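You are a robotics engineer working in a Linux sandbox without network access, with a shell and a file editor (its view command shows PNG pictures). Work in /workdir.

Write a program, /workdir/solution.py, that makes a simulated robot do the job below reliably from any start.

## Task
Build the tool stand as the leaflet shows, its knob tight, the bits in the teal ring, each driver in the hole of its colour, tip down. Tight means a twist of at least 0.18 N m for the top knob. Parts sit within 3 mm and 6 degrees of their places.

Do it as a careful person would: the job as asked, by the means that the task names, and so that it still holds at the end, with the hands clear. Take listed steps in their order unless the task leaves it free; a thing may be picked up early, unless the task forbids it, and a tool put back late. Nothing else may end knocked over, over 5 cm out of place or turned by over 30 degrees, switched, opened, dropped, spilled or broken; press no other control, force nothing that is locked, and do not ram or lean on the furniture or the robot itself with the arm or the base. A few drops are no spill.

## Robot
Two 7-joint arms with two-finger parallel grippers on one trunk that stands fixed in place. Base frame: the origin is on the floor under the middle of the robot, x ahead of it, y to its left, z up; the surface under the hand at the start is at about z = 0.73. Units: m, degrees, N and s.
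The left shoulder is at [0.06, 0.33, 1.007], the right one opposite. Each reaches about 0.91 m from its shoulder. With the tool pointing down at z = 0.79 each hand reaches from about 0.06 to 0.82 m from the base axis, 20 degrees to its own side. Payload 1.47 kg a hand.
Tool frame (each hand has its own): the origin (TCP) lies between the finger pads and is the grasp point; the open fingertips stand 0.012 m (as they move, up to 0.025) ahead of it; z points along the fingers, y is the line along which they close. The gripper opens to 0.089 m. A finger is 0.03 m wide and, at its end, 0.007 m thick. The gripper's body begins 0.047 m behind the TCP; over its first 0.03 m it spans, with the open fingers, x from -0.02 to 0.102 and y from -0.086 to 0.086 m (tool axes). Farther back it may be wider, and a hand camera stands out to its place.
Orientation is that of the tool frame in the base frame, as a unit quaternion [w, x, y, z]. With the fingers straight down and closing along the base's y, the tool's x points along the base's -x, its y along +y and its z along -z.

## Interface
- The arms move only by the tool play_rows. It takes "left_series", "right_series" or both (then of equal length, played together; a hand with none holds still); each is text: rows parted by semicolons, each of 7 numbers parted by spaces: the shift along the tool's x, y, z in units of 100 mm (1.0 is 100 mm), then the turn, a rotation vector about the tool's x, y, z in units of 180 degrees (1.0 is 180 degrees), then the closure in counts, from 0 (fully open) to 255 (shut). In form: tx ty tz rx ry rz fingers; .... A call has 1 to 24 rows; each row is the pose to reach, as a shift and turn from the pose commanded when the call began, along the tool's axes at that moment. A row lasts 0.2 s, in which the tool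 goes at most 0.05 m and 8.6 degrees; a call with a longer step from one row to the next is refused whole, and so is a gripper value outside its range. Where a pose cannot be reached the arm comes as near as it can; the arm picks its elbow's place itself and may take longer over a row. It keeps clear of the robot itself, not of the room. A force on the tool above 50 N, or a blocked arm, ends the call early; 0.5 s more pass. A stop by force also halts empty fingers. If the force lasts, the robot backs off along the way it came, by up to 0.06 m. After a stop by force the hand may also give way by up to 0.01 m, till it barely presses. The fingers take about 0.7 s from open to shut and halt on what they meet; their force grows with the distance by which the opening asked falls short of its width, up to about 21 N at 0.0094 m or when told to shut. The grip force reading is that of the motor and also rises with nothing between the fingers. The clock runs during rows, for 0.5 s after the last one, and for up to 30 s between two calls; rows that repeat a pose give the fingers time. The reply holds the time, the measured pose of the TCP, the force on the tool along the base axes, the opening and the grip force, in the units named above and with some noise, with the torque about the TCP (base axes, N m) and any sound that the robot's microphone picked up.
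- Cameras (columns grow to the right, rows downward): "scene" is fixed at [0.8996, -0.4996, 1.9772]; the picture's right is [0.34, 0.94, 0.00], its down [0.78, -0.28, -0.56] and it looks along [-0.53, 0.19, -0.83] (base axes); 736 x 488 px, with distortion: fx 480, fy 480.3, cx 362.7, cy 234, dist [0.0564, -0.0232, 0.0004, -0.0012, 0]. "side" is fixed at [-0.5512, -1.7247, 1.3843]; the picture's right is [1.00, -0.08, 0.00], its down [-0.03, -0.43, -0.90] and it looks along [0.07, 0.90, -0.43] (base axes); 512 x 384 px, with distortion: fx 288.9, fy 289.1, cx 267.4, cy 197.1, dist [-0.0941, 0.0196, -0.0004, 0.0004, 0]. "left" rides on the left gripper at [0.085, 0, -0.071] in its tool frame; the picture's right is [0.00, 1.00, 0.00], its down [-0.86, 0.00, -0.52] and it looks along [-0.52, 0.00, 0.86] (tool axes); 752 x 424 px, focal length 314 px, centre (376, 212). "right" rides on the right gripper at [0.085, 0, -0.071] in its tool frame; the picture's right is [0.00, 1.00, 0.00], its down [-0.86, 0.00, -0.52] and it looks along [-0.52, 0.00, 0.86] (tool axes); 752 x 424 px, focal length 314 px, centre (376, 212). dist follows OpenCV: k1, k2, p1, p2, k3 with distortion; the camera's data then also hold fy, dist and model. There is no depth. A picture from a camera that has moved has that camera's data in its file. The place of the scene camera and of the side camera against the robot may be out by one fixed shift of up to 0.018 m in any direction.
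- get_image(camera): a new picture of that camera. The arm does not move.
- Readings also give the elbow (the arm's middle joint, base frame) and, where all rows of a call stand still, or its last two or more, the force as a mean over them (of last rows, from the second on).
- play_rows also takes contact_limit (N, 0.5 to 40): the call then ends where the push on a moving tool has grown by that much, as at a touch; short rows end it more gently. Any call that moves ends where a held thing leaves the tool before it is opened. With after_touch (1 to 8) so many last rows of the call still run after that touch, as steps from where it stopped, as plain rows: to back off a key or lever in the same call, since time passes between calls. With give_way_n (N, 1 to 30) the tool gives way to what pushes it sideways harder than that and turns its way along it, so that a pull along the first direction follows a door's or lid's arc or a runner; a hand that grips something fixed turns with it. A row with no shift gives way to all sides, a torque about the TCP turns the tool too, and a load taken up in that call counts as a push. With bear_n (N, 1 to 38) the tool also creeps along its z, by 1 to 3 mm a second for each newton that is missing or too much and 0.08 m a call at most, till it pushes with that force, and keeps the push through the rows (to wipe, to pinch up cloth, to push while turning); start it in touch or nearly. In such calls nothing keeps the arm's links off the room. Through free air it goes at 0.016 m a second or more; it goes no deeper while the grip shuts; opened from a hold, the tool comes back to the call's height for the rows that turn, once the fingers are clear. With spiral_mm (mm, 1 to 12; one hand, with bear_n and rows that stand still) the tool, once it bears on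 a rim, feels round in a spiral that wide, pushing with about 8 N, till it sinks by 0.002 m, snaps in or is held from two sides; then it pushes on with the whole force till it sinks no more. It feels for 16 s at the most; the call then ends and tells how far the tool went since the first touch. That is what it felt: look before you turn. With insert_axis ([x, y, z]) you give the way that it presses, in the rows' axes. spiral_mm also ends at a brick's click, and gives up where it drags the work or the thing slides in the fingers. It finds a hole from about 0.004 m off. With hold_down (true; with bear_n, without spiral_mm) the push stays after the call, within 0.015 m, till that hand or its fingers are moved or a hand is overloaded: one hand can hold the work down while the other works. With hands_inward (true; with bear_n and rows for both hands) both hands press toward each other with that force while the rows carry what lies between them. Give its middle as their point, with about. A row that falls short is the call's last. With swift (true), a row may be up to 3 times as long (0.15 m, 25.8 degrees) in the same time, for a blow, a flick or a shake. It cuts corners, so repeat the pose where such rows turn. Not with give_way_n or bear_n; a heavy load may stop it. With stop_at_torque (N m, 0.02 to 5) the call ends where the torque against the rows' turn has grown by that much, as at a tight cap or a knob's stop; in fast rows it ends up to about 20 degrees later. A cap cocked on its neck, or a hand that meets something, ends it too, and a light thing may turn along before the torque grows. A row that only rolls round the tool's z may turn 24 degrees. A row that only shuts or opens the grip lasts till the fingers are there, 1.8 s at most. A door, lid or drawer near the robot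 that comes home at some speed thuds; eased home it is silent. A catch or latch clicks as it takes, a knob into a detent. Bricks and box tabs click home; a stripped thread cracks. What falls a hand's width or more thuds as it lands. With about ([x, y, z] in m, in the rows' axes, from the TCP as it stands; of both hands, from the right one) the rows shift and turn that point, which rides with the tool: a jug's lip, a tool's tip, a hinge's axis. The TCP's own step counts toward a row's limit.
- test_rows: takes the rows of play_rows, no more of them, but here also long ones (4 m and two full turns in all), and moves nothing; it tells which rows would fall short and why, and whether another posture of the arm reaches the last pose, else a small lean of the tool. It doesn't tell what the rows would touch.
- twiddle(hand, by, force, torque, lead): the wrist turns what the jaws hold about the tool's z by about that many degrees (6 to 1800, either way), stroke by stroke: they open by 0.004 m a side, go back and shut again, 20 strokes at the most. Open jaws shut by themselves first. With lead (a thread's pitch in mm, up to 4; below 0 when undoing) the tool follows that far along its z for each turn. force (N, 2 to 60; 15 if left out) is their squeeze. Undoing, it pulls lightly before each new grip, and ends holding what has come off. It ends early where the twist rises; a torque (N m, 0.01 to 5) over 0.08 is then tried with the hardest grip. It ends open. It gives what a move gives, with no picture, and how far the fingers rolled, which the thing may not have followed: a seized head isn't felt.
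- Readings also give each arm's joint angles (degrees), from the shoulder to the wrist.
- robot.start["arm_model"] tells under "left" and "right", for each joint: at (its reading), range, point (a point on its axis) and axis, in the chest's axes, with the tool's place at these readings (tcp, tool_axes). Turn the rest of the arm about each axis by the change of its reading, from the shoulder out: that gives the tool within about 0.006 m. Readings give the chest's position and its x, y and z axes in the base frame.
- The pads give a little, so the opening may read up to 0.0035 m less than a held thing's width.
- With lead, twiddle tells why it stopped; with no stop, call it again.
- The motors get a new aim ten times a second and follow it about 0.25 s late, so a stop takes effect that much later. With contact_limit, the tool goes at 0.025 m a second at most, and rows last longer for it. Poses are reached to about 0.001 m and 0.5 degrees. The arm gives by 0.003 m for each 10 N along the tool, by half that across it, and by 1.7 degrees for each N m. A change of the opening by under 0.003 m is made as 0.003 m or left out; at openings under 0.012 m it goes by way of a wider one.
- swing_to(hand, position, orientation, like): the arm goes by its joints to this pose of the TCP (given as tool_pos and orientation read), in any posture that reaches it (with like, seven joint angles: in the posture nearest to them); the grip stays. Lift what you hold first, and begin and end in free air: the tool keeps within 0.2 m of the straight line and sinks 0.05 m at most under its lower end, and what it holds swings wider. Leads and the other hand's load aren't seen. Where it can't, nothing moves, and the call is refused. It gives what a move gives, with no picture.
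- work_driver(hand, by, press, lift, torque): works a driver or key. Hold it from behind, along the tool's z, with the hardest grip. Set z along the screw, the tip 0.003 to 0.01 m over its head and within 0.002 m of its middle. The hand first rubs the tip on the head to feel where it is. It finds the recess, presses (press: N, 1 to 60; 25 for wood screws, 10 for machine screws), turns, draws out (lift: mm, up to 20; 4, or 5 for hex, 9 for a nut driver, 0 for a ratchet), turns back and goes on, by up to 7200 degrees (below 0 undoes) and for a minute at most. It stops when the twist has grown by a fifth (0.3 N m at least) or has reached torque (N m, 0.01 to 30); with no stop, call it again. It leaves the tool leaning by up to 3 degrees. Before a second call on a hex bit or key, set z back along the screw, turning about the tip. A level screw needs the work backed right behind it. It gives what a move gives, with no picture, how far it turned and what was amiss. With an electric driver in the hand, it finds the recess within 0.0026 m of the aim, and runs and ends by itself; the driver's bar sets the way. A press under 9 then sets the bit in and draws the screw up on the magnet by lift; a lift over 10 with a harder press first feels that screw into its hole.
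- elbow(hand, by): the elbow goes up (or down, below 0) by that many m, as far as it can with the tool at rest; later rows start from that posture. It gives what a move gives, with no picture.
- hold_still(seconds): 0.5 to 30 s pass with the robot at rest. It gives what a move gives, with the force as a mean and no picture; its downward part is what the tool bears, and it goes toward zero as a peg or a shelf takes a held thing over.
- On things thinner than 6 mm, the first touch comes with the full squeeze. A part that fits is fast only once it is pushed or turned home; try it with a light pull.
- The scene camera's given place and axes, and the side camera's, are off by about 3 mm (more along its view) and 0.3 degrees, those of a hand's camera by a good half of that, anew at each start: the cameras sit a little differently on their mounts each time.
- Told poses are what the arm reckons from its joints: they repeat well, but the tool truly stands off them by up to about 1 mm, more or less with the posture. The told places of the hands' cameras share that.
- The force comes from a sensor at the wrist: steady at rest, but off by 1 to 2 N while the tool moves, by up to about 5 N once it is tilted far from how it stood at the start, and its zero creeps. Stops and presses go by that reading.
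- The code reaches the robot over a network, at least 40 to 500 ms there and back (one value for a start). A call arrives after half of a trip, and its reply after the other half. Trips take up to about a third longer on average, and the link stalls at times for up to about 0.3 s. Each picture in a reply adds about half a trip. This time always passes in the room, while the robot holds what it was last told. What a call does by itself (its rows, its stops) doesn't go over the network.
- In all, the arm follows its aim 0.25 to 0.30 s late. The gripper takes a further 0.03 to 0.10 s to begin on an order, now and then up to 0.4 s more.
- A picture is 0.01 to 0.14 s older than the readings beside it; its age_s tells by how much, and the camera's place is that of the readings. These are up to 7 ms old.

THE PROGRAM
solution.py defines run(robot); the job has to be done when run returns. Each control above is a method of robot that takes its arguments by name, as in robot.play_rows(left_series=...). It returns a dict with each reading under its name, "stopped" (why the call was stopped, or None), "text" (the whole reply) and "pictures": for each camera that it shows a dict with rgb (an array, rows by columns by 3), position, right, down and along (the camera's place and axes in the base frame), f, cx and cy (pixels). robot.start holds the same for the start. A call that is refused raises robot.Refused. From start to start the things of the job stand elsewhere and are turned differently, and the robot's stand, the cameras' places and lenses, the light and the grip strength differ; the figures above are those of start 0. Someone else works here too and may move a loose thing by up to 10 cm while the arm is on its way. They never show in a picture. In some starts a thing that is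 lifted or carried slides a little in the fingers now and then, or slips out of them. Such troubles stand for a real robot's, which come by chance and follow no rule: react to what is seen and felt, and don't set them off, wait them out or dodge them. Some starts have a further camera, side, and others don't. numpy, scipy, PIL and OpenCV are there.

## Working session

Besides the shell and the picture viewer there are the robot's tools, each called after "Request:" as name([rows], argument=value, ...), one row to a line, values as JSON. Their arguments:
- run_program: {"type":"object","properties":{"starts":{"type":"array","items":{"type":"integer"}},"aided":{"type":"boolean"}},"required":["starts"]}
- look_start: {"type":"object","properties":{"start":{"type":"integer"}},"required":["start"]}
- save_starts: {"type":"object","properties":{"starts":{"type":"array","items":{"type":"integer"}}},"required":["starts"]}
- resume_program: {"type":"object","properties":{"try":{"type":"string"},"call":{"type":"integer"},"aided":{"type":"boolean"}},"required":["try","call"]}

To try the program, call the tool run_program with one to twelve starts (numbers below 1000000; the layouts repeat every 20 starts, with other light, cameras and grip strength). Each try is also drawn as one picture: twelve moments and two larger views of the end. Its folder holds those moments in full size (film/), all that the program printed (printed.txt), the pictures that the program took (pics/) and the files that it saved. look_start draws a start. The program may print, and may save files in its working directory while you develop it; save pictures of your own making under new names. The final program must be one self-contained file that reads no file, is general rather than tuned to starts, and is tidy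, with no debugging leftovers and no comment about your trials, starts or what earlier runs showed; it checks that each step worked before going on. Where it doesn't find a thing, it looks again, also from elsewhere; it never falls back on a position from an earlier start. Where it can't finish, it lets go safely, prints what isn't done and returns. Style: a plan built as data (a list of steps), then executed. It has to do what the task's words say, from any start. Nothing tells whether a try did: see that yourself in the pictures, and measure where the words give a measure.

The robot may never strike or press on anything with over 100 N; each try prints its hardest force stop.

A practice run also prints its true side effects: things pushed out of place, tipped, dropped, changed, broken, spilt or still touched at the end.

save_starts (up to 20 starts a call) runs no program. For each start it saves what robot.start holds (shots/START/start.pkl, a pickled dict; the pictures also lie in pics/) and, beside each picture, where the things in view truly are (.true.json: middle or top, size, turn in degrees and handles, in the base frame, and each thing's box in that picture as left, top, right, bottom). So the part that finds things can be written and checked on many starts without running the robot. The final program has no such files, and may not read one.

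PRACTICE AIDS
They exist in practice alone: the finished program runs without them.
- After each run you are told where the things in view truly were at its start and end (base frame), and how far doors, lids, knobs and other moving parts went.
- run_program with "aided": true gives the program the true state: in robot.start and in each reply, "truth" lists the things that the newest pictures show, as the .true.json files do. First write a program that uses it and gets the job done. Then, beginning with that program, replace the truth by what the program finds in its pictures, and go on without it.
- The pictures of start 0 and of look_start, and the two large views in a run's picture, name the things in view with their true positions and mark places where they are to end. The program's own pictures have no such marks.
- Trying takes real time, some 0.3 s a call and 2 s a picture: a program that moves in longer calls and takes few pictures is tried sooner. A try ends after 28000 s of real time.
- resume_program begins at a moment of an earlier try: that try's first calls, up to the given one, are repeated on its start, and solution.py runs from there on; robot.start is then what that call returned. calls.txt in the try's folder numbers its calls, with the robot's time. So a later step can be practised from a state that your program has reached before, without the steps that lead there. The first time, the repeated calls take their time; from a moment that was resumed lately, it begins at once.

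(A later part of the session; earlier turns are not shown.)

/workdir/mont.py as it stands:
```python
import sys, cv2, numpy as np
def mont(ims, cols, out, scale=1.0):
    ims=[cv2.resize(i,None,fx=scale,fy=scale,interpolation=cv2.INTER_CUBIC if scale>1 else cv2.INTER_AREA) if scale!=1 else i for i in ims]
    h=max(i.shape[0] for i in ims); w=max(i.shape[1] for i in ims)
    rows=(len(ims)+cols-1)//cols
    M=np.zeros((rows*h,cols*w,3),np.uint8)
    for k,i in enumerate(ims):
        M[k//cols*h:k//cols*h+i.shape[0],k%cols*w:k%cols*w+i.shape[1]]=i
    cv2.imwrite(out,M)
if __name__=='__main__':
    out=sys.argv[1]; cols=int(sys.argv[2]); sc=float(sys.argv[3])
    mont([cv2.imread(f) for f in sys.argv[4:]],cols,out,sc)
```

View /workdir/v/a.png

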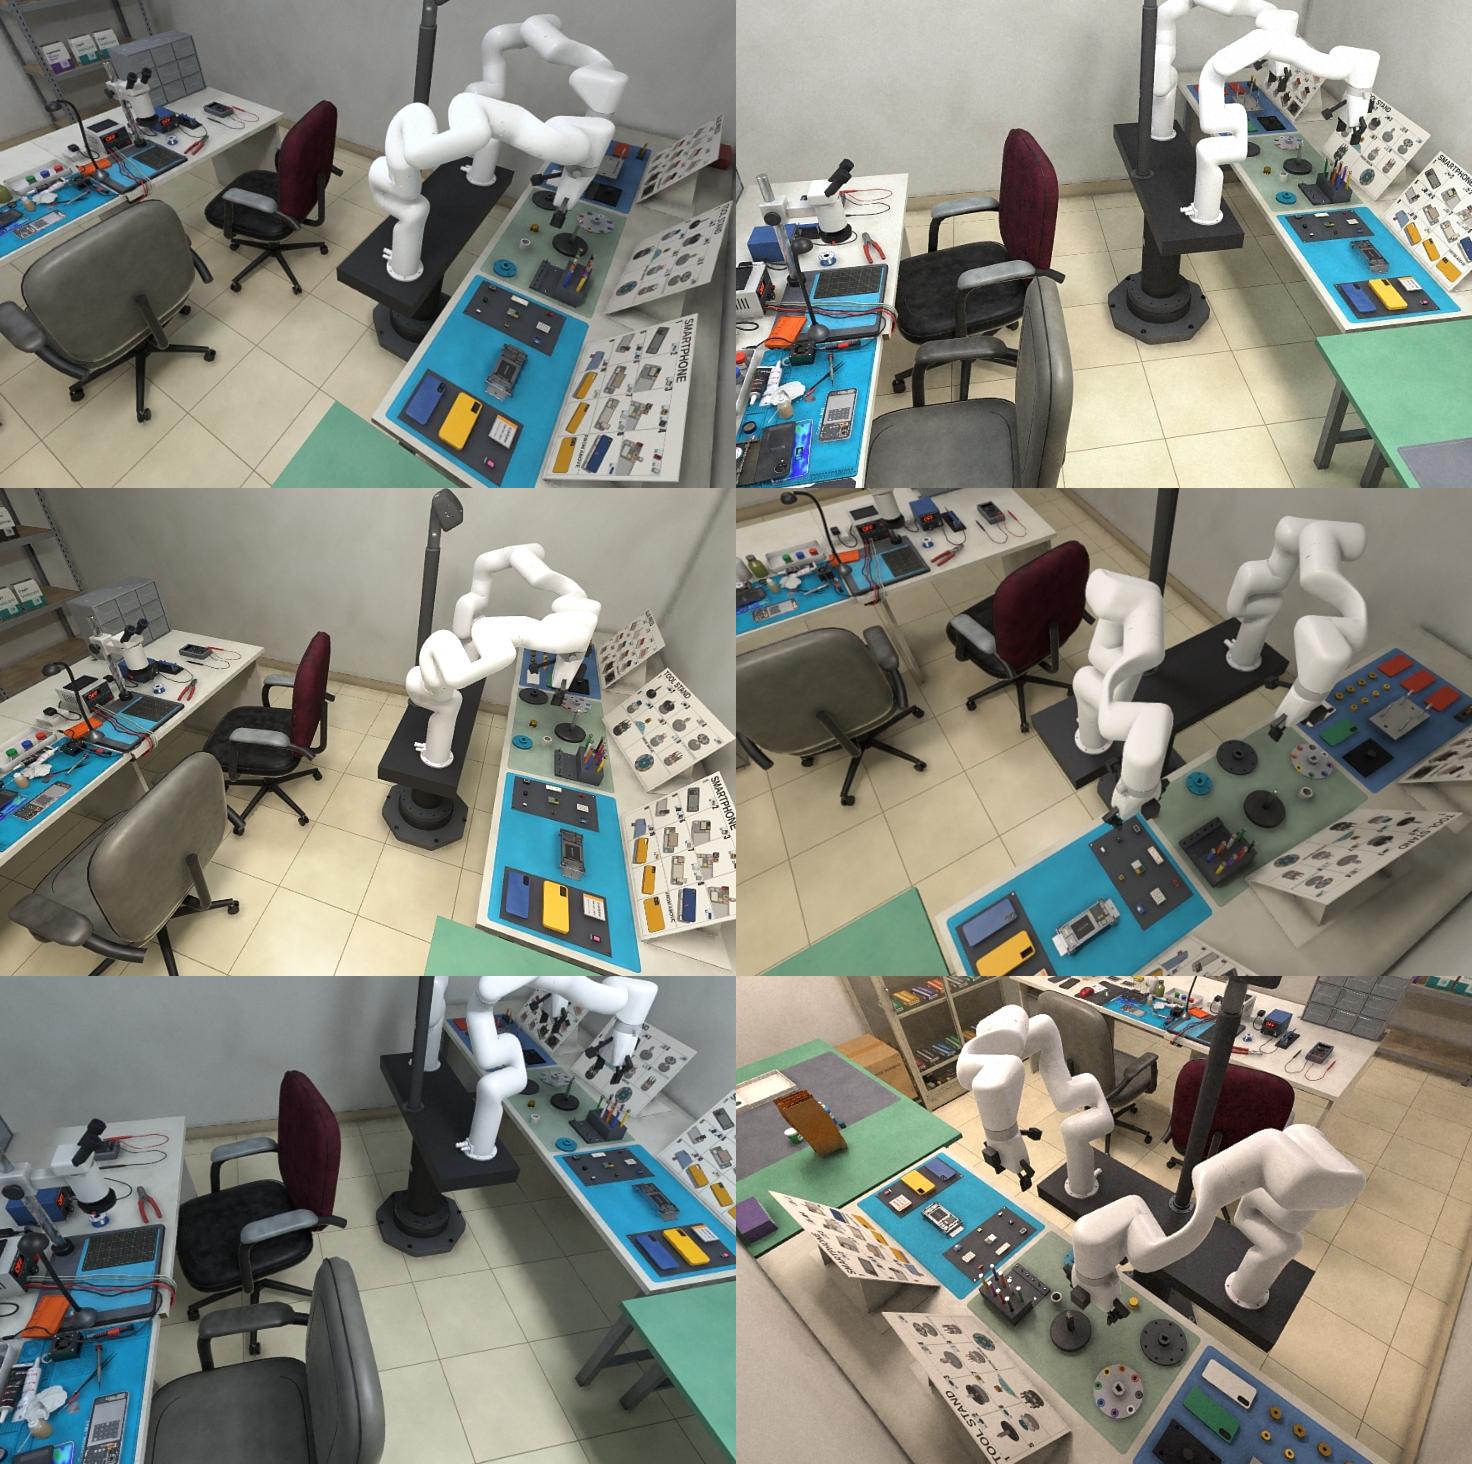

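View /workdir/v/b.png

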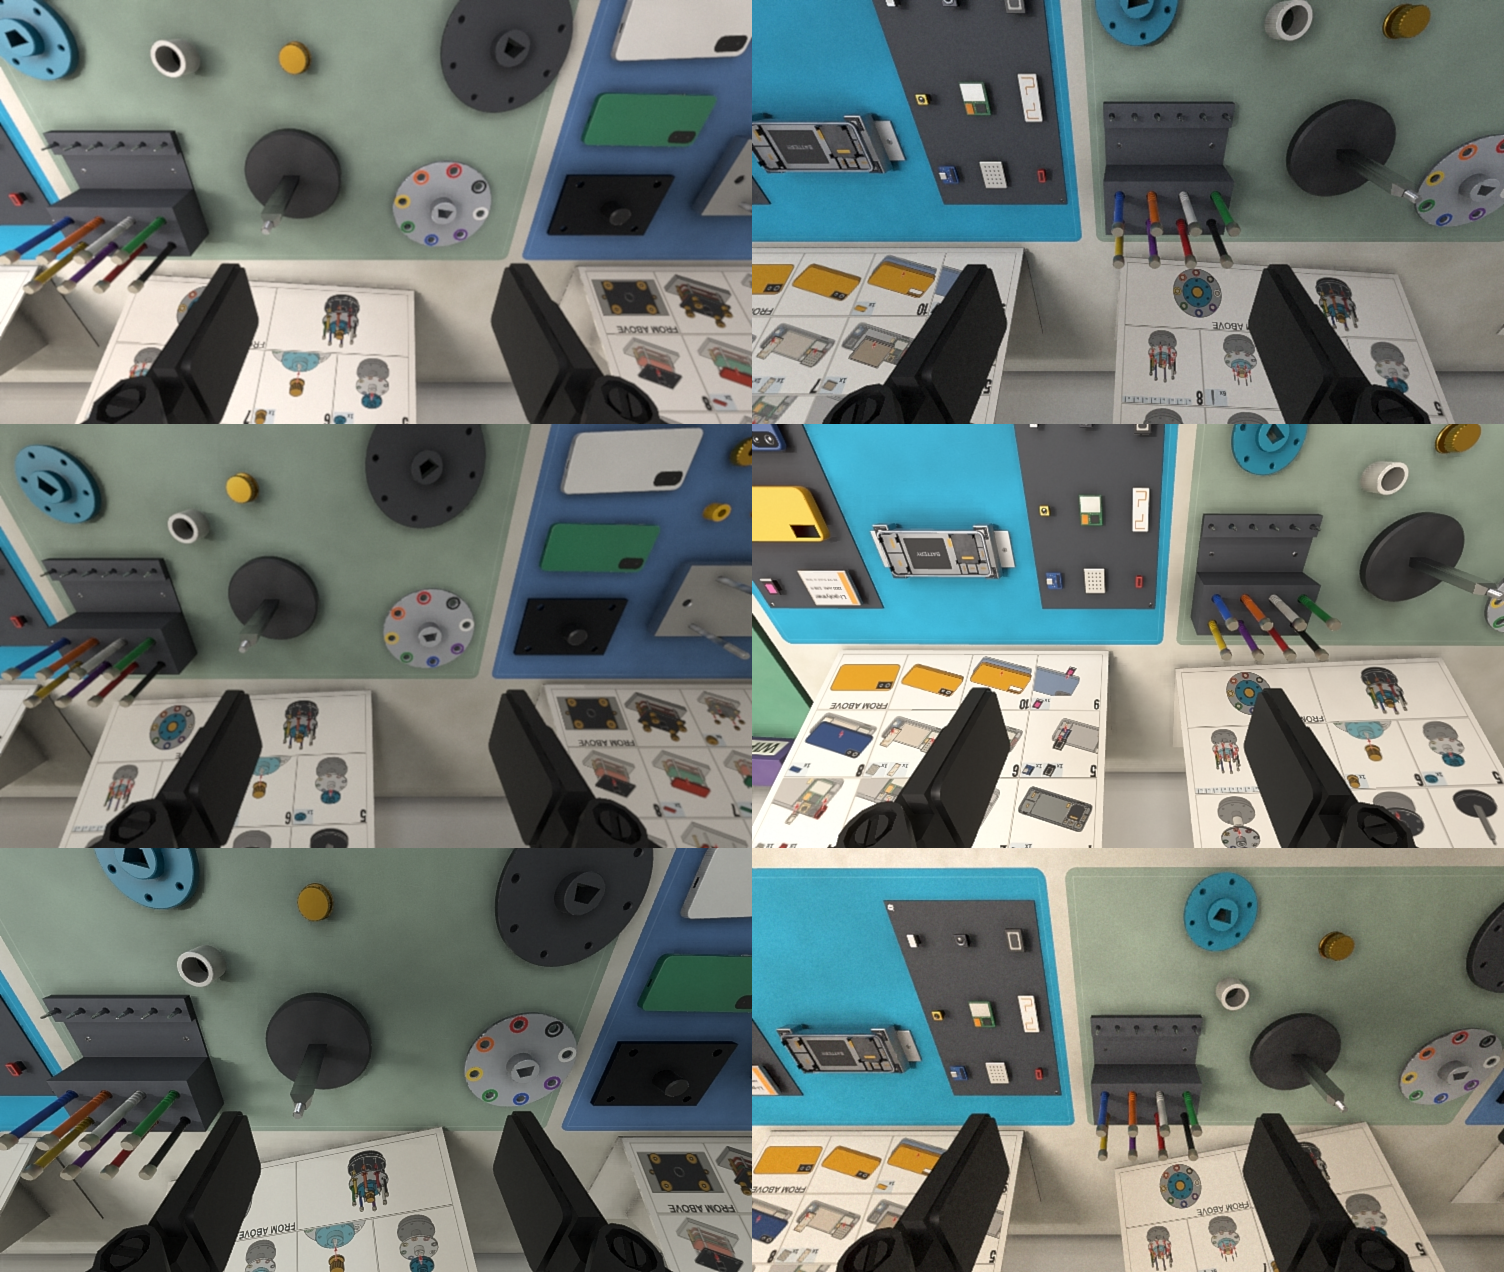

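Request:
look_start(start=3)

```text
time: 0.0
left_tool_pos: [0.4569, 0.0726, 0.9764]
left_orientation: [0.0, 0.0, 1.0, 0.0]
left_wrist_force: [0.0, 0.0, 0.0]
left_wrist_torque: [0.0, 0.0, 0.0]
left_opening: 0.0888
left_finger_force: 0.0
left_joint angles: [28.3, 0.4, 4.7, 114.9, 0.0, 64.7, -147.0]
left_elbow: [0.106, 0.3, 1.3]
right_tool_pos: [0.4077, -0.2183, 1.043]
right_orientation: [0.0, 0.0, 1.0, 0.0]
right_wrist_force: [0.0, 0.0, 0.0]
right_wrist_torque: [0.0, 0.0, 0.0]
right_opening: 0.0888
right_finger_force: 0.0
right_joint angles: [78.4, -35.8, -46.2, 124.9, -25.2, 82.3, -138.3]
right_elbow: [0.0688, -0.476, 1.2661]
chest position: [0.0, 0.0001, 1.0068]
chest axes: [[1.0, 0.0004, 0.0], [-0.0004, 1.0, 0.0], [0.0, 0.0, 1.0]]
pictures: runs/002_start3/pics/000_scene.png, runs/002_start3/pics/000_right.png, runs/002_start3/pics/000_left.png, runs/002_start3/pics/000_side.png
```

```bash
cd /workdir; cat > lib0.py <<'E'
import numpy as np, pickle, cv2
from scipy.spatial.transform import Rotation as Rot
DOWN = np.array([[-1.,0,0],[0,1,0],[0,0,-1]])
def Rz(a): return Rot.from_euler('z',a,degrees=True).as_matrix()
def Ry(a): return Rot.from_euler('y',a,degrees=True).as_matrix()
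def Rx(a): return Rot.from_euler('x',a,degrees=True).as_matrix()
def q2R(q): return Rot.from_quat([q[1],q[2],q[3],q[0]]).as_matrix()
class B:
    def __init__(s,robot):
        s.r=robot; s.last=robot.start; s.grip={'left':0,'right':0}; s.n=0
    def pose(s,h): return np.array(s.last[h+'_tool_pos']), q2R(s.last[h+'_orientation'])
    def move(s,h,p,R=None,grip=None,step=0.04,ang=7.5,hold=0,**kw):
        for it in range(6):
            p0,R0=s.pose(h)
            R1=R0 if R is None else R
            if grip is not None: s.grip[h]=grip
            d=R0.T@(np.array(p)-p0); rv=Rot.from_matrix(R0.T@R1).as_rotvec(degrees=True)
            n=int(max(1,np.ceil(np.linalg.norm(d)/step),np.ceil(np.linalg.norm(rv)/ang)))
            m=min(n,24-hold)
            ks=list(range(1,m+1))+[m]*hold
            rows=['%.5f %.5f %.5f %.6f %.6f %.6f %d'%(*(d*k/n*10),*(rv*k/n/180),s.grip[h]) for k in ks]
            s.last=s.r.play_rows(**{h+'_series':'; '.join(rows)},**kw)
            if m==n or s.last['stopped']: break
        return s.last
    def pic(s,c,name=None):
        r=s.r.get_image(camera=c); p=r['pictures'][c]
        if name:
            pickle.dump({'pic':p,'reply':{k:v for k,v in r.items() if k!='pictures'},'last':{k:v for k,v in s.last.items() if k!='pictures'}},open(name+'.pkl','wb'))
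            cv2.imwrite(name+'.png',p['rgb'][...,::-1])
        return p
E
cat lib0.py > solution.py; cat >> solution.py <<'E'
def run(robot):
    b=B(robot)
    print(robot.start.get('truth'))
    r=b.move('right',[0.40,-0.35,1.05],DOWN)
    print(r['text'], list(r), list(r['pictures']))
    for i,(p,t) in enumerate([([0.60,0.0,1.08],-15),([0.66,-0.08,1.02],-10),([0.66,0.05,1.02],-10),([0.72,-0.08,1.06],-10),([0.72,0.05,1.06],-10),([0.66,0.05,0.95],0),([0.66,-0.06,0.95],0)]):
        r=b.move('left',p,Ry(t)@DOWN)
        print(r['text'])
        b.pic('left','leaf%d'%i)
E
```

```text
(no output)
```

Request:
run_program(starts=[3], aided=true)

```text
start 3: the program ran to its end; ended at 20 s after 15 calls; force stops 0; side effects: none; picture: runs/003_start3/film.png
truly, at the start (base frame, m): well disc middle [0.39, 0.244, 0.744], turned -102.0 degrees; spacer tube middle [0.451, -0.092, 0.745], turned -169.0 degrees; colour disc middle [0.568, 0.242, 0.741], turned -75.0 degrees; bit ring middle [0.364, -0.117, 0.741], turned 76.0 degrees; precision driver middle [0.614, -0.177, 0.795], turned -90.0 degrees; precision driver middle [0.576, -0.213, 0.795], turned -90.0 degrees; precision driver middle [0.614, -0.249, 0.795], turned -90.0 degrees; precision driver middle [0.576, -0.141, 0.795], turned -90.0 degrees; precision driver middle [0.576, -0.249, 0.795], turned -90.0 degrees; precision driver middle [0.614, -0.213, 0.795], turned -90.0 degrees; precision driver middle [0.576, -0.177, 0.795], turned -90.0 degrees; precision driver middle [0.614, -0.141, 0.795], turned -90.0 degrees; spare bit middle [0.498, -0.132, 0.748], turned -90.0 degrees; spare bit middle [0.498, -0.157, 0.748], turned -90.0 degrees; spare bit middle [0.498,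 -0.182, 0.748], turned -90.0 degrees; spare bit middle [0.498, -0.207, 0.748], turned -90.0 degrees
truly, at the end (base frame, m): well disc middle [0.39, 0.244, 0.744], turned -102.0 degrees; spacer tube middle [0.451, -0.092, 0.745], turned -169.0 degrees; colour disc middle [0.568, 0.242, 0.741], turned -75.0 degrees; bit ring middle [0.364, -0.117, 0.741], turned 76.0 degrees; precision driver middle [0.614, -0.177, 0.795], turned -90.0 degrees; precision driver middle [0.576, -0.213, 0.795], turned -90.0 degrees; precision driver middle [0.614, -0.249, 0.795], turned -90.0 degrees; precision driver middle [0.576, -0.141, 0.795], turned -90.0 degrees; precision driver middle [0.576, -0.249, 0.795], turned -90.0 degrees; precision driver middle [0.614, -0.213, 0.795], turned -90.0 degrees; precision driver middle [0.576, -0.177, 0.795], turned -90.0 degrees; precision driver middle [0.614, -0.141, 0.795], turned -90.0 degrees; spare bit middle [0.498, -0.132, 0.748], turned -90.0 degrees; spare bit middle [0.498, -0.157, 0.748], turned -90.0 degrees; spare bit middle [0.498, -0.182, 0.748], turned -90.0 degrees; spare bit middle [0.498, -0.207, 0.748], turned -90.0 degrees
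-0.2, -0.3]
left_wrist_torque: [0.04, -0.02, 0.0]
left_opening: 0.0888
left_finger_force: 0.2
left_joint angles: [26.4, 55.1, 10.5, 24.9, -13.8, 91.5, -149.8]
left_elbow: [0.297, 0.2019, 1.1331]
left hand out of reach, approached as far as the arm can: row 1 (row 1: the arm is stretched; short by 0.023 m and 0.0 degrees)
right_tool_pos: [0.4004, -0.3495, 1.0502]
right_orientation: [0.0, 0.0, 1.0, 0.0]
right_wrist_force: [0.5, 0.0, 0.0]
right_wrist_torque: [-0.02, 0.09, 0.0]
right_opening: 0.0888
right_finger_force: 0.1
right_joint angles: [67.1, -48.6, -47.5, 126.4, -33.6, 90.8, -149.3]
right_elbow: [0.019, -0.526, 1.227]
left joints allow a turn about the tool's z of: [20.0, -330.0]
chest position: [0.0, 0.0001, 1.0068]
chest axes: [[1.0, 0.0, 0.0], [0.0, 1.0, 0.0], [0.0, 0.0, 1.0]]
time: 17.1
left_tool_pos: [0.6602, 0.0511, 0.9504]
left_orientation: [0.0, -0.001, 1.0, 0.0]
left_wrist_force: [-0.1, -0.1, -0.1]
left_wrist_torque: [0.01, -0.01, 0.0]
left_opening: 0.0888
left_finger_force: 0.0
left_joint angles: [15.9, 42.8, 16.1, 59.5, -11.0, 79.1, -150.0]
left_elbow: [0.2829, 0.251, 1.188]
right_tool_pos: [0.4004, -0.3495, 1.0502]
right_orientation: [0.0, 0.0, 1.0, 0.0]
right_wrist_force: [-0.4, 0.3, 0.0]
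right_wrist_torque: [-0.05, -0.05, 0.0]
right_opening: 0.0888
right_finger_force: 0.1
right_joint angles: [67.1, -48.5, -47.5, 126.4, -33.6, 90.8, -149.3]
right_elbow: [0.0191, -0.526, 1.2281]
left joints allow a turn about the tool's z of: [30.0, -340.0]
chest position: [0.0, 0.0001, 1.0068]
chest axes: [[1.0, 0.0, 0.0], [0.0, 1.0, 0.0], [0.0, 0.0, 1.0]]
time: 19.6
left_tool_pos: [0.6581, -0.0253, 0.9509]
left_orientation: [0.0, -0.001, 1.0, 0.0]
left_wrist_force: [0.3, -0.3, -0.2]
left_wrist_torque: [0.05, 0.05, 0.0]
left_opening: 0.0888
left_finger_force: 0.1
left_joint angles: [27.6, 60.4, 12.3, 27.7, -10.7, 92.4, -146.7]
left_elbow: [0.3031, 0.1899, 1.1071]
left hand out of reach, approached as far as the arm can: row 3 (row 3: the arm is stretched; short by 0.035 m and 0.0 degrees)
right_tool_pos: [0.4006, -0.3494, 1.0502]
right_orientation: [0.0, 0.0, 1.0, 0.0]
right_wrist_force: [-0.1, 0.2, 0.0]
right_wrist_torque: [-0.04, -0.01, 0.0]
right_opening: 0.0888
right_finger_force: 0.0
right_joint angles: [67.1, -48.5, -47.5, 126.4, -33.6, 90.8, -149.3]
right_elbow: [0.0191, -0.526, 1.2281]
left joints allow a turn about the tool's z of: [30.0, -330.0]
chest position: [0.0, 0.0001, 1.0068]
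chest axes: [[1.0, 0.0, 0.0], [0.0, 1.0, 0.0], [0.0, 0.0, 1.0]]
```

```bash
cd /workdir; ls runs/003_start3 runs/003_start3/*/; cat runs/003_start3/calls.txt; head -c 1500 runs/003_start3/printed.txt; grep -n "stopped\|'text'" runs/003_start3/printed.txt | cut -c1-900
```

```text
runs/003_start3:
calls.txt
film
film.png
leaf0.pkl
leaf0.png
leaf1.pkl
leaf1.png
leaf2.pkl
leaf2.png
leaf3.pkl
leaf3.png
leaf4.pkl
leaf4.png
leaf5.pkl
leaf5.png
leaf6.pkl
leaf6.png
pics
printed.txt
solution.py

runs/003_start3/film/:
00_0s.png
01_0s.png
02_7s.png
03_7s.png
04_7s.png
05_12s.png
06_12s.png
07_18s.png
08_18s.png
09_18s.png
10_20s.png
11_20s.png

runs/003_start3/pics/:
000_left.json
000_left.png
000_right.json
000_right.png
000_scene.json
000_scene.png
000_side.json
000_side.png
003_left.json
003_left.png
006_left.json
006_left.png
008_left.json
008_left.png
011_left.json
011_left.png
013_left.json
013_left.png
015_left.json
015_left.png
018_left.json
018_left.png
1 2.3 s play_rows
2 4.2 s play_rows
3 4.6 s get_image
4 6.8 s play_rows
5 7.2 s get_image
6 9.9 s play_rows
7 10.3 s get_image
8 12.3 s play_rows
9 12.7 s get_image
10 14.2 s play_rows
11 14.6 s get_image
12 17.1 s play_rows
13 17.5 s get_image
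14 19.6 s play_rows
15 20.0 s get_image
[{'name': 'well disc', 'centre': [0.39, 0.244, 0.744], 'size': [0.128, 0.128, 0.028], 'yaw': -102.0, 'tilt': 0, 'foot_top_z': [0.73, 0.758]}, {'name': 'spacer tube', 'centre': [0.451, -0.092, 0.745], 'size': [0.032, 0.032, 0.03], 'yaw': -169.0, 'tilt': 0, 'foot_top_z': [0.73, 0.76]}, {'name': 'colour disc', 'centre': [0.568, 0.242, 0.741], 'size': [0.128, 0.128, 0.022], 'yaw': -75.0, 'tilt': 0, 'foot_top_z': [0.73, 0.752]}, {'name': 'bit ring', 'centre': [0.364, -0.117, 0.741], 'size': [0.078, 0.078, 0.022], 'yaw': 76.0, 'tilt': 0, 'foot_top_z': [0.73, 0.752]}, {'name': 'precision driver', 'centre': [0.614, -0.177, 0.795], 'size': [0.012, 0.012, 0.122], 'yaw': -90.0, 'tilt': 1, 'foot_top_z': [0.734, 0.856]}, {'name': 'precision driver', 'centre': [0.576, -0.213, 0.795], 'size': [0.012, 0.012, 0.122], 'yaw': -90.0, 'tilt': 1, 'foot_top_z': [0.734, 0.856]}, {'name': 'precision driver', 'centre': [0.614, -0.249, 0.795], 'size': [0.012, 0.012, 0.122], 'yaw': -90.0, 'tilt': 1, 'foot_top_z': [0.734, 0.856]}, {'name': 'precision driver', 'centre': [0.576, -0.141, 0.795], 'size': [0.012, 0.012, 0.122], 'yaw': -90.0, 'tilt': 1, 'foot_top_z': [0.734, 0.856]}, {'name': 'precision driver', 'centre': [0.576, -0.249, 0.795], 'size': [0.012, 0.012, 0.122], 'yaw': -90.0, 'tilt': 1, 'foot_top_z': [0.734, 0.856]}, {'name': 'precision driver', 'centre': [0.614, -0.213, 0.795], 'size': [0.012, 0.012, 0.122], 'yaw': -90.0, 'tilt': 1, 'foot_top_z': [0.734, 0.856]}, {'name': 'precision driver', 'ce21:chest axes: [[1.0, 0.0, 0.0], [0.0, 1.0, 0.0], [0.0, 0.0, 1.0]] ['stopped', 'text', 'time', 'left_tool_pos', 'left_orientation', 'left_wrist_force', 'left_wrist_torque', 'left_opening', 'left_finger_force', 'left_joint angles', 'left_elbow', 'right_tool_pos',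 'right_orientation', 'right_wrist_force', 'right_wrist_torque', 'right_opening', 'right_finger_force', 'right_joint angles', 'right_elbow', "right joints allow a turn about the tool's z of", 'chest position', 'chest axes', 'truth', 'pictures'] []
```

View /workdir/runs/003_start3/film.png

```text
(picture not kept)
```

```bash
cd /workdir; python3 - <<'E'
import cv2
from mont import mont
mont([cv2.imread(f'runs/003_start3/leaf{i}.png')[::-1,::-1] for i in [0,1,3,4,5,6]],2,'v/a.png',1.25)
E
```

```text
(no output)
```

View /workdir/v/a.png

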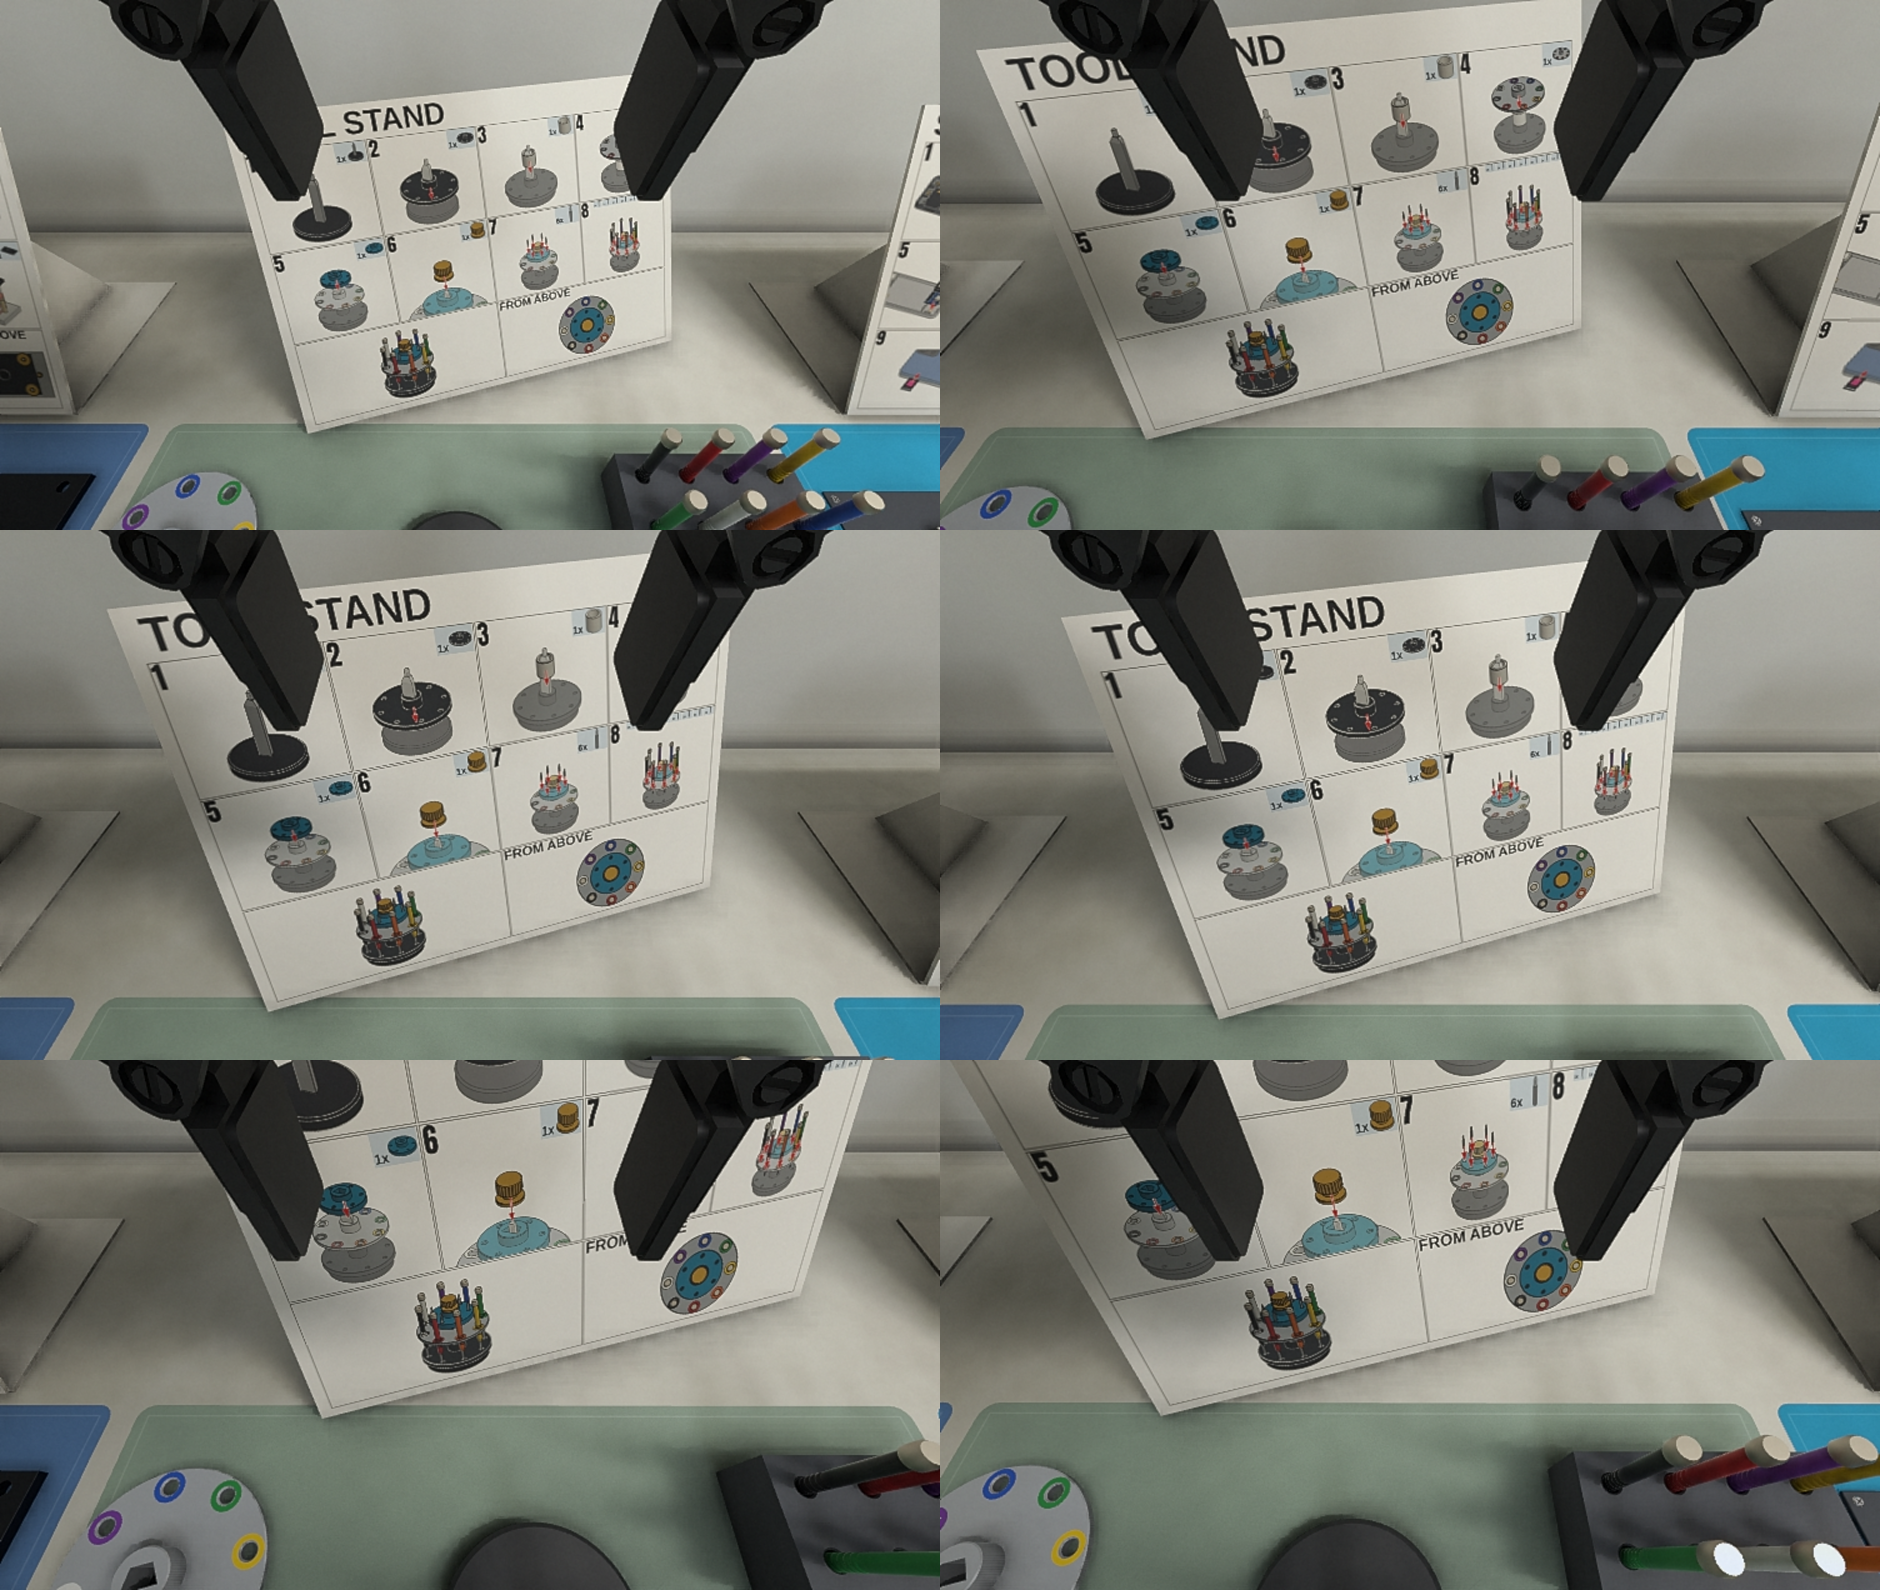

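```bash
cd /workdir; cat >> lib0.py <<'E'
CAM=np.array([0.085,0,-0.071]); CAL=np.array([-0.5184,0,0.8551])
def view(target,dist,tilt,yaw):
    R=Rz(yaw)@Ry(tilt)@DOWN
    c=np.array(target)-dist*(R@CAL)
    return c-R@CAM,R
E
cat lib0.py > solution.py; cat >> solution.py <<'E'
def run(robot):
    b=B(robot)
    def shot(h,name,target,dist,tilt,yaw,up=0.98):
        p,R=view(target,dist,tilt,yaw)
        p0,_=b.pose(h)
        b.move(h,[p0[0],p0[1],max(up,p0[2])]); b.move(h,[p[0],p[1],max(up,p[2])],R)
        r=b.move(h,p,R); print(name,p,r['stopped'],[l for l in r['text'].split('\n') if 'reach' in l], r[h+'_joint angles'])
        b.pic(h,name)
    b.move('right',[0.35,-0.40,1.05],DOWN)
    shot('left','well_top',[0.39,0.244,0.75],0.15,31,0)
    shot('left','well_side',[0.39,0.244,0.75],0.16,-15,0)
    shot('left','col_top',[0.568,0.242,0.75],0.15,31,0)
    shot('left','col_side',[0.568,0.242,0.75],0.16,-15,0)
    shot('left','post_top',[0.535,0.0,0.86],0.14,31,0)
    shot('left','post_a',[0.535,0.0,0.83],0.19,-30,0)
    shot('left','post_b',[0.535,0.0,0.83],0.19,-30,-60)
    shot('left','knob_top',[0.39,0.02,0.75],0.14,31,0)
    shot('left','knob_side',[0.39,0.02,0.75],0.16,-25,-45)
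    b.move('left',[0.35,0.0,1.05],DOWN)
    b.move('left',[0.35,0.35,1.05],DOWN)
    shot('right','ring_top',[0.364,-0.117,0.75],0.14,31,0)
    shot('right','ring_side',[0.364,-0.117,0.75],0.16,-25,30)
    shot('right','bits_side',[0.498,-0.195,0.75],0.17,-25,0)
    shot('right','bits_top',[0.498,-0.195,0.75],0.24,20,0)
    shot('right','drv_side',[0.59,-0.195,0.82],0.21,-25,0)
    shot('right','drv_top',[0.595,-0.195,0.856],0.15,20,0)
E
```

```text
(no output)
```

Request:
run_program(starts=[3])

```text
start 3: the program ran to its end; ended at 109 s after 63 calls; force stops 0; side effects: none; picture: runs/004_start3/film.png
truly, at the start (base frame, m): well disc middle [0.39, 0.244, 0.744], turned -102.0 degrees; spacer tube middle [0.451, -0.092, 0.745], turned -169.0 degrees; colour disc middle [0.568, 0.242, 0.741], turned -75.0 degrees; bit ring middle [0.364, -0.117, 0.741], turned 76.0 degrees; precision driver middle [0.614, -0.177, 0.795], turned -90.0 degrees; precision driver middle [0.576, -0.213, 0.795], turned -90.0 degrees; precision driver middle [0.614, -0.249, 0.795], turned -90.0 degrees; precision driver middle [0.576, -0.141, 0.795], turned -90.0 degrees; precision driver middle [0.576, -0.249, 0.795], turned -90.0 degrees; precision driver middle [0.614, -0.213, 0.795], turned -90.0 degrees; precision driver middle [0.576, -0.177, 0.795], turned -90.0 degrees; precision driver middle [0.614, -0.141, 0.795], turned -90.0 degrees; spare bit middle [0.498, -0.132, 0.748], turned -90.0 degrees; spare bit middle [0.498, -0.157, 0.748], turned -90.0 degrees; spare bit middle [0.498, -0.182, 0.748], turned -90.0 degrees; spare bit middle [0.498, -0.207, 0.748], turned -90.0 degrees
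truly, at the end (base frame, m): well disc middle [0.39, 0.244, 0.744], turned -102.0 degrees; spacer tube middle [0.451, -0.092, 0.745], turned -169.0 degrees; colour disc middle [0.568, 0.242, 0.741], turned -75.0 degrees; bit ring middle [0.364, -0.117, 0.741], turned 76.0 degrees; precision driver middle [0.614, -0.177, 0.795], turned -90.0 degrees; precision driver middle [0.576, -0.213, 0.795], turned -90.0 degrees; precision driver middle [0.614, -0.249, 0.795], turned -90.0 degrees; precision driver middle [0.576, -0.141, 0.795], turned -90.0 degrees; precision driver middle [0.576, -0.249, 0.795], turned -90.0 degrees; precision driver middle [0.614, -0.213, 0.795], turned -90.0 degrees; precision driver middle [0.576, -0.177, 0.795], turned -90.0 degrees; precision driver middle [0.614, -0.141, 0.795], turned -90.0 degrees; spare bit middle [0.498, -0.132, 0.748], turned -90.0 degrees; spare bit middle [0.498, -0.157, 0.748], turned -90.0 degrees; spare bit middle [0.498, -0.182, 0.748], turned -90.0 degrees; spare bit middle [0.498, -0.207, 0.748], turned -90.0 degrees
well_top [0.42569955 0.244      0.79535681] None [] [14.0, 21.9, -4.0, 118.5, 6.9, 70.6, -174.1]
well_side [0.37495151 0.244      0.81410551] None [] [12.8, -16.7, 2.4, 168.9, -13.6, 13.9, -151.9]
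col_top [0.60369955 0.242      0.79535681] None [] [6.9, 56.3, 0.9, 59.4, 3.1, 95.2, -173.1]
col_side [0.55295151 0.242      0.81410551] None [] [6.8, 12.8, 3.1, 134.5, -10.7, 18.4, -160.4]
post_top [0.57073901 0.         0.89535721] None ['left hand out of reach, approached as far as the arm can: row 1 (row 1: the arm is stretched; short by 0.01 m and 1.0 degrees)'] [23.0, 63.0, 13.7, 21.0, 1.3, 119.2, -147.6]
post_a [0.47757762 0.         0.90246648] None [] [24.4, 5.9, 18.3, 128.8, -45.5, 30.5, -101.3]
post_b [0.50628881 0.04972924 0.90246648] None [] [123.7, -56.2, -90.4, 129.8, -69.8, 39.1, -167.4]
knob_top [0.42573901 0.02       0.78535721] None [] [164.9, -59.5, -117.0, 96.5, -30.2, 78.9, -123.2]
knob_side [0.37164939 0.03835061 0.81051846] None [] [130.8, -33.5, -98.3, 147.9, -89.5, 24.1, -117.4]
ring_top [ 0.39973901 -0.117       0.78535721] None [] [153.9, -41.4, -123.3, 115.5, -19.1, 69.9, -137.2]
ring_side [ 0.34152519 -0.12997584  0.81051846] None [] [72.0, -13.3, -52.2, 163.1, -88.4, 5.9, -104.0]
bits_side [ 0.46373622 -0.195       0.81607744] None [] [70.8, 1.9, -57.5, 152.0, -56.3, 5.1, -110.9]
bits_top [ 0.50686839 -0.195       0.88961037] None [] [143.2, -35.0, -117.6, 102.2, -22.0, 80.8, -146.7]
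drv_side [ 0.52248778 -0.195       0.90831338] None [] [82.0, -11.4, -65.3, 140.3, -42.0, 25.6, -129.8]
drv_top [ 0.62138916 -0.195       0.90733527] None [] [163.4, -55.2, -124.1, 61.1, -33.2, 100.2, -149.6]
```

```bash
cd /workdir; python3 - <<'E'
import cv2
from mont import mont
d='runs/004_start3/'
mont([cv2.imread(d+n+'.png')[::-1,::-1] for n in 'well_top well_side col_top col_side post_top post_a post_b knob_top'.split()],2,'v/a.png',1)
mont([cv2.imread(d+n+'.png')[::-1,::-1] for n in 'knob_side ring_top ring_side bits_side bits_top drv_side drv_top'.split()],2,'v/b.png',1)
E
```

```text
(no output)
```

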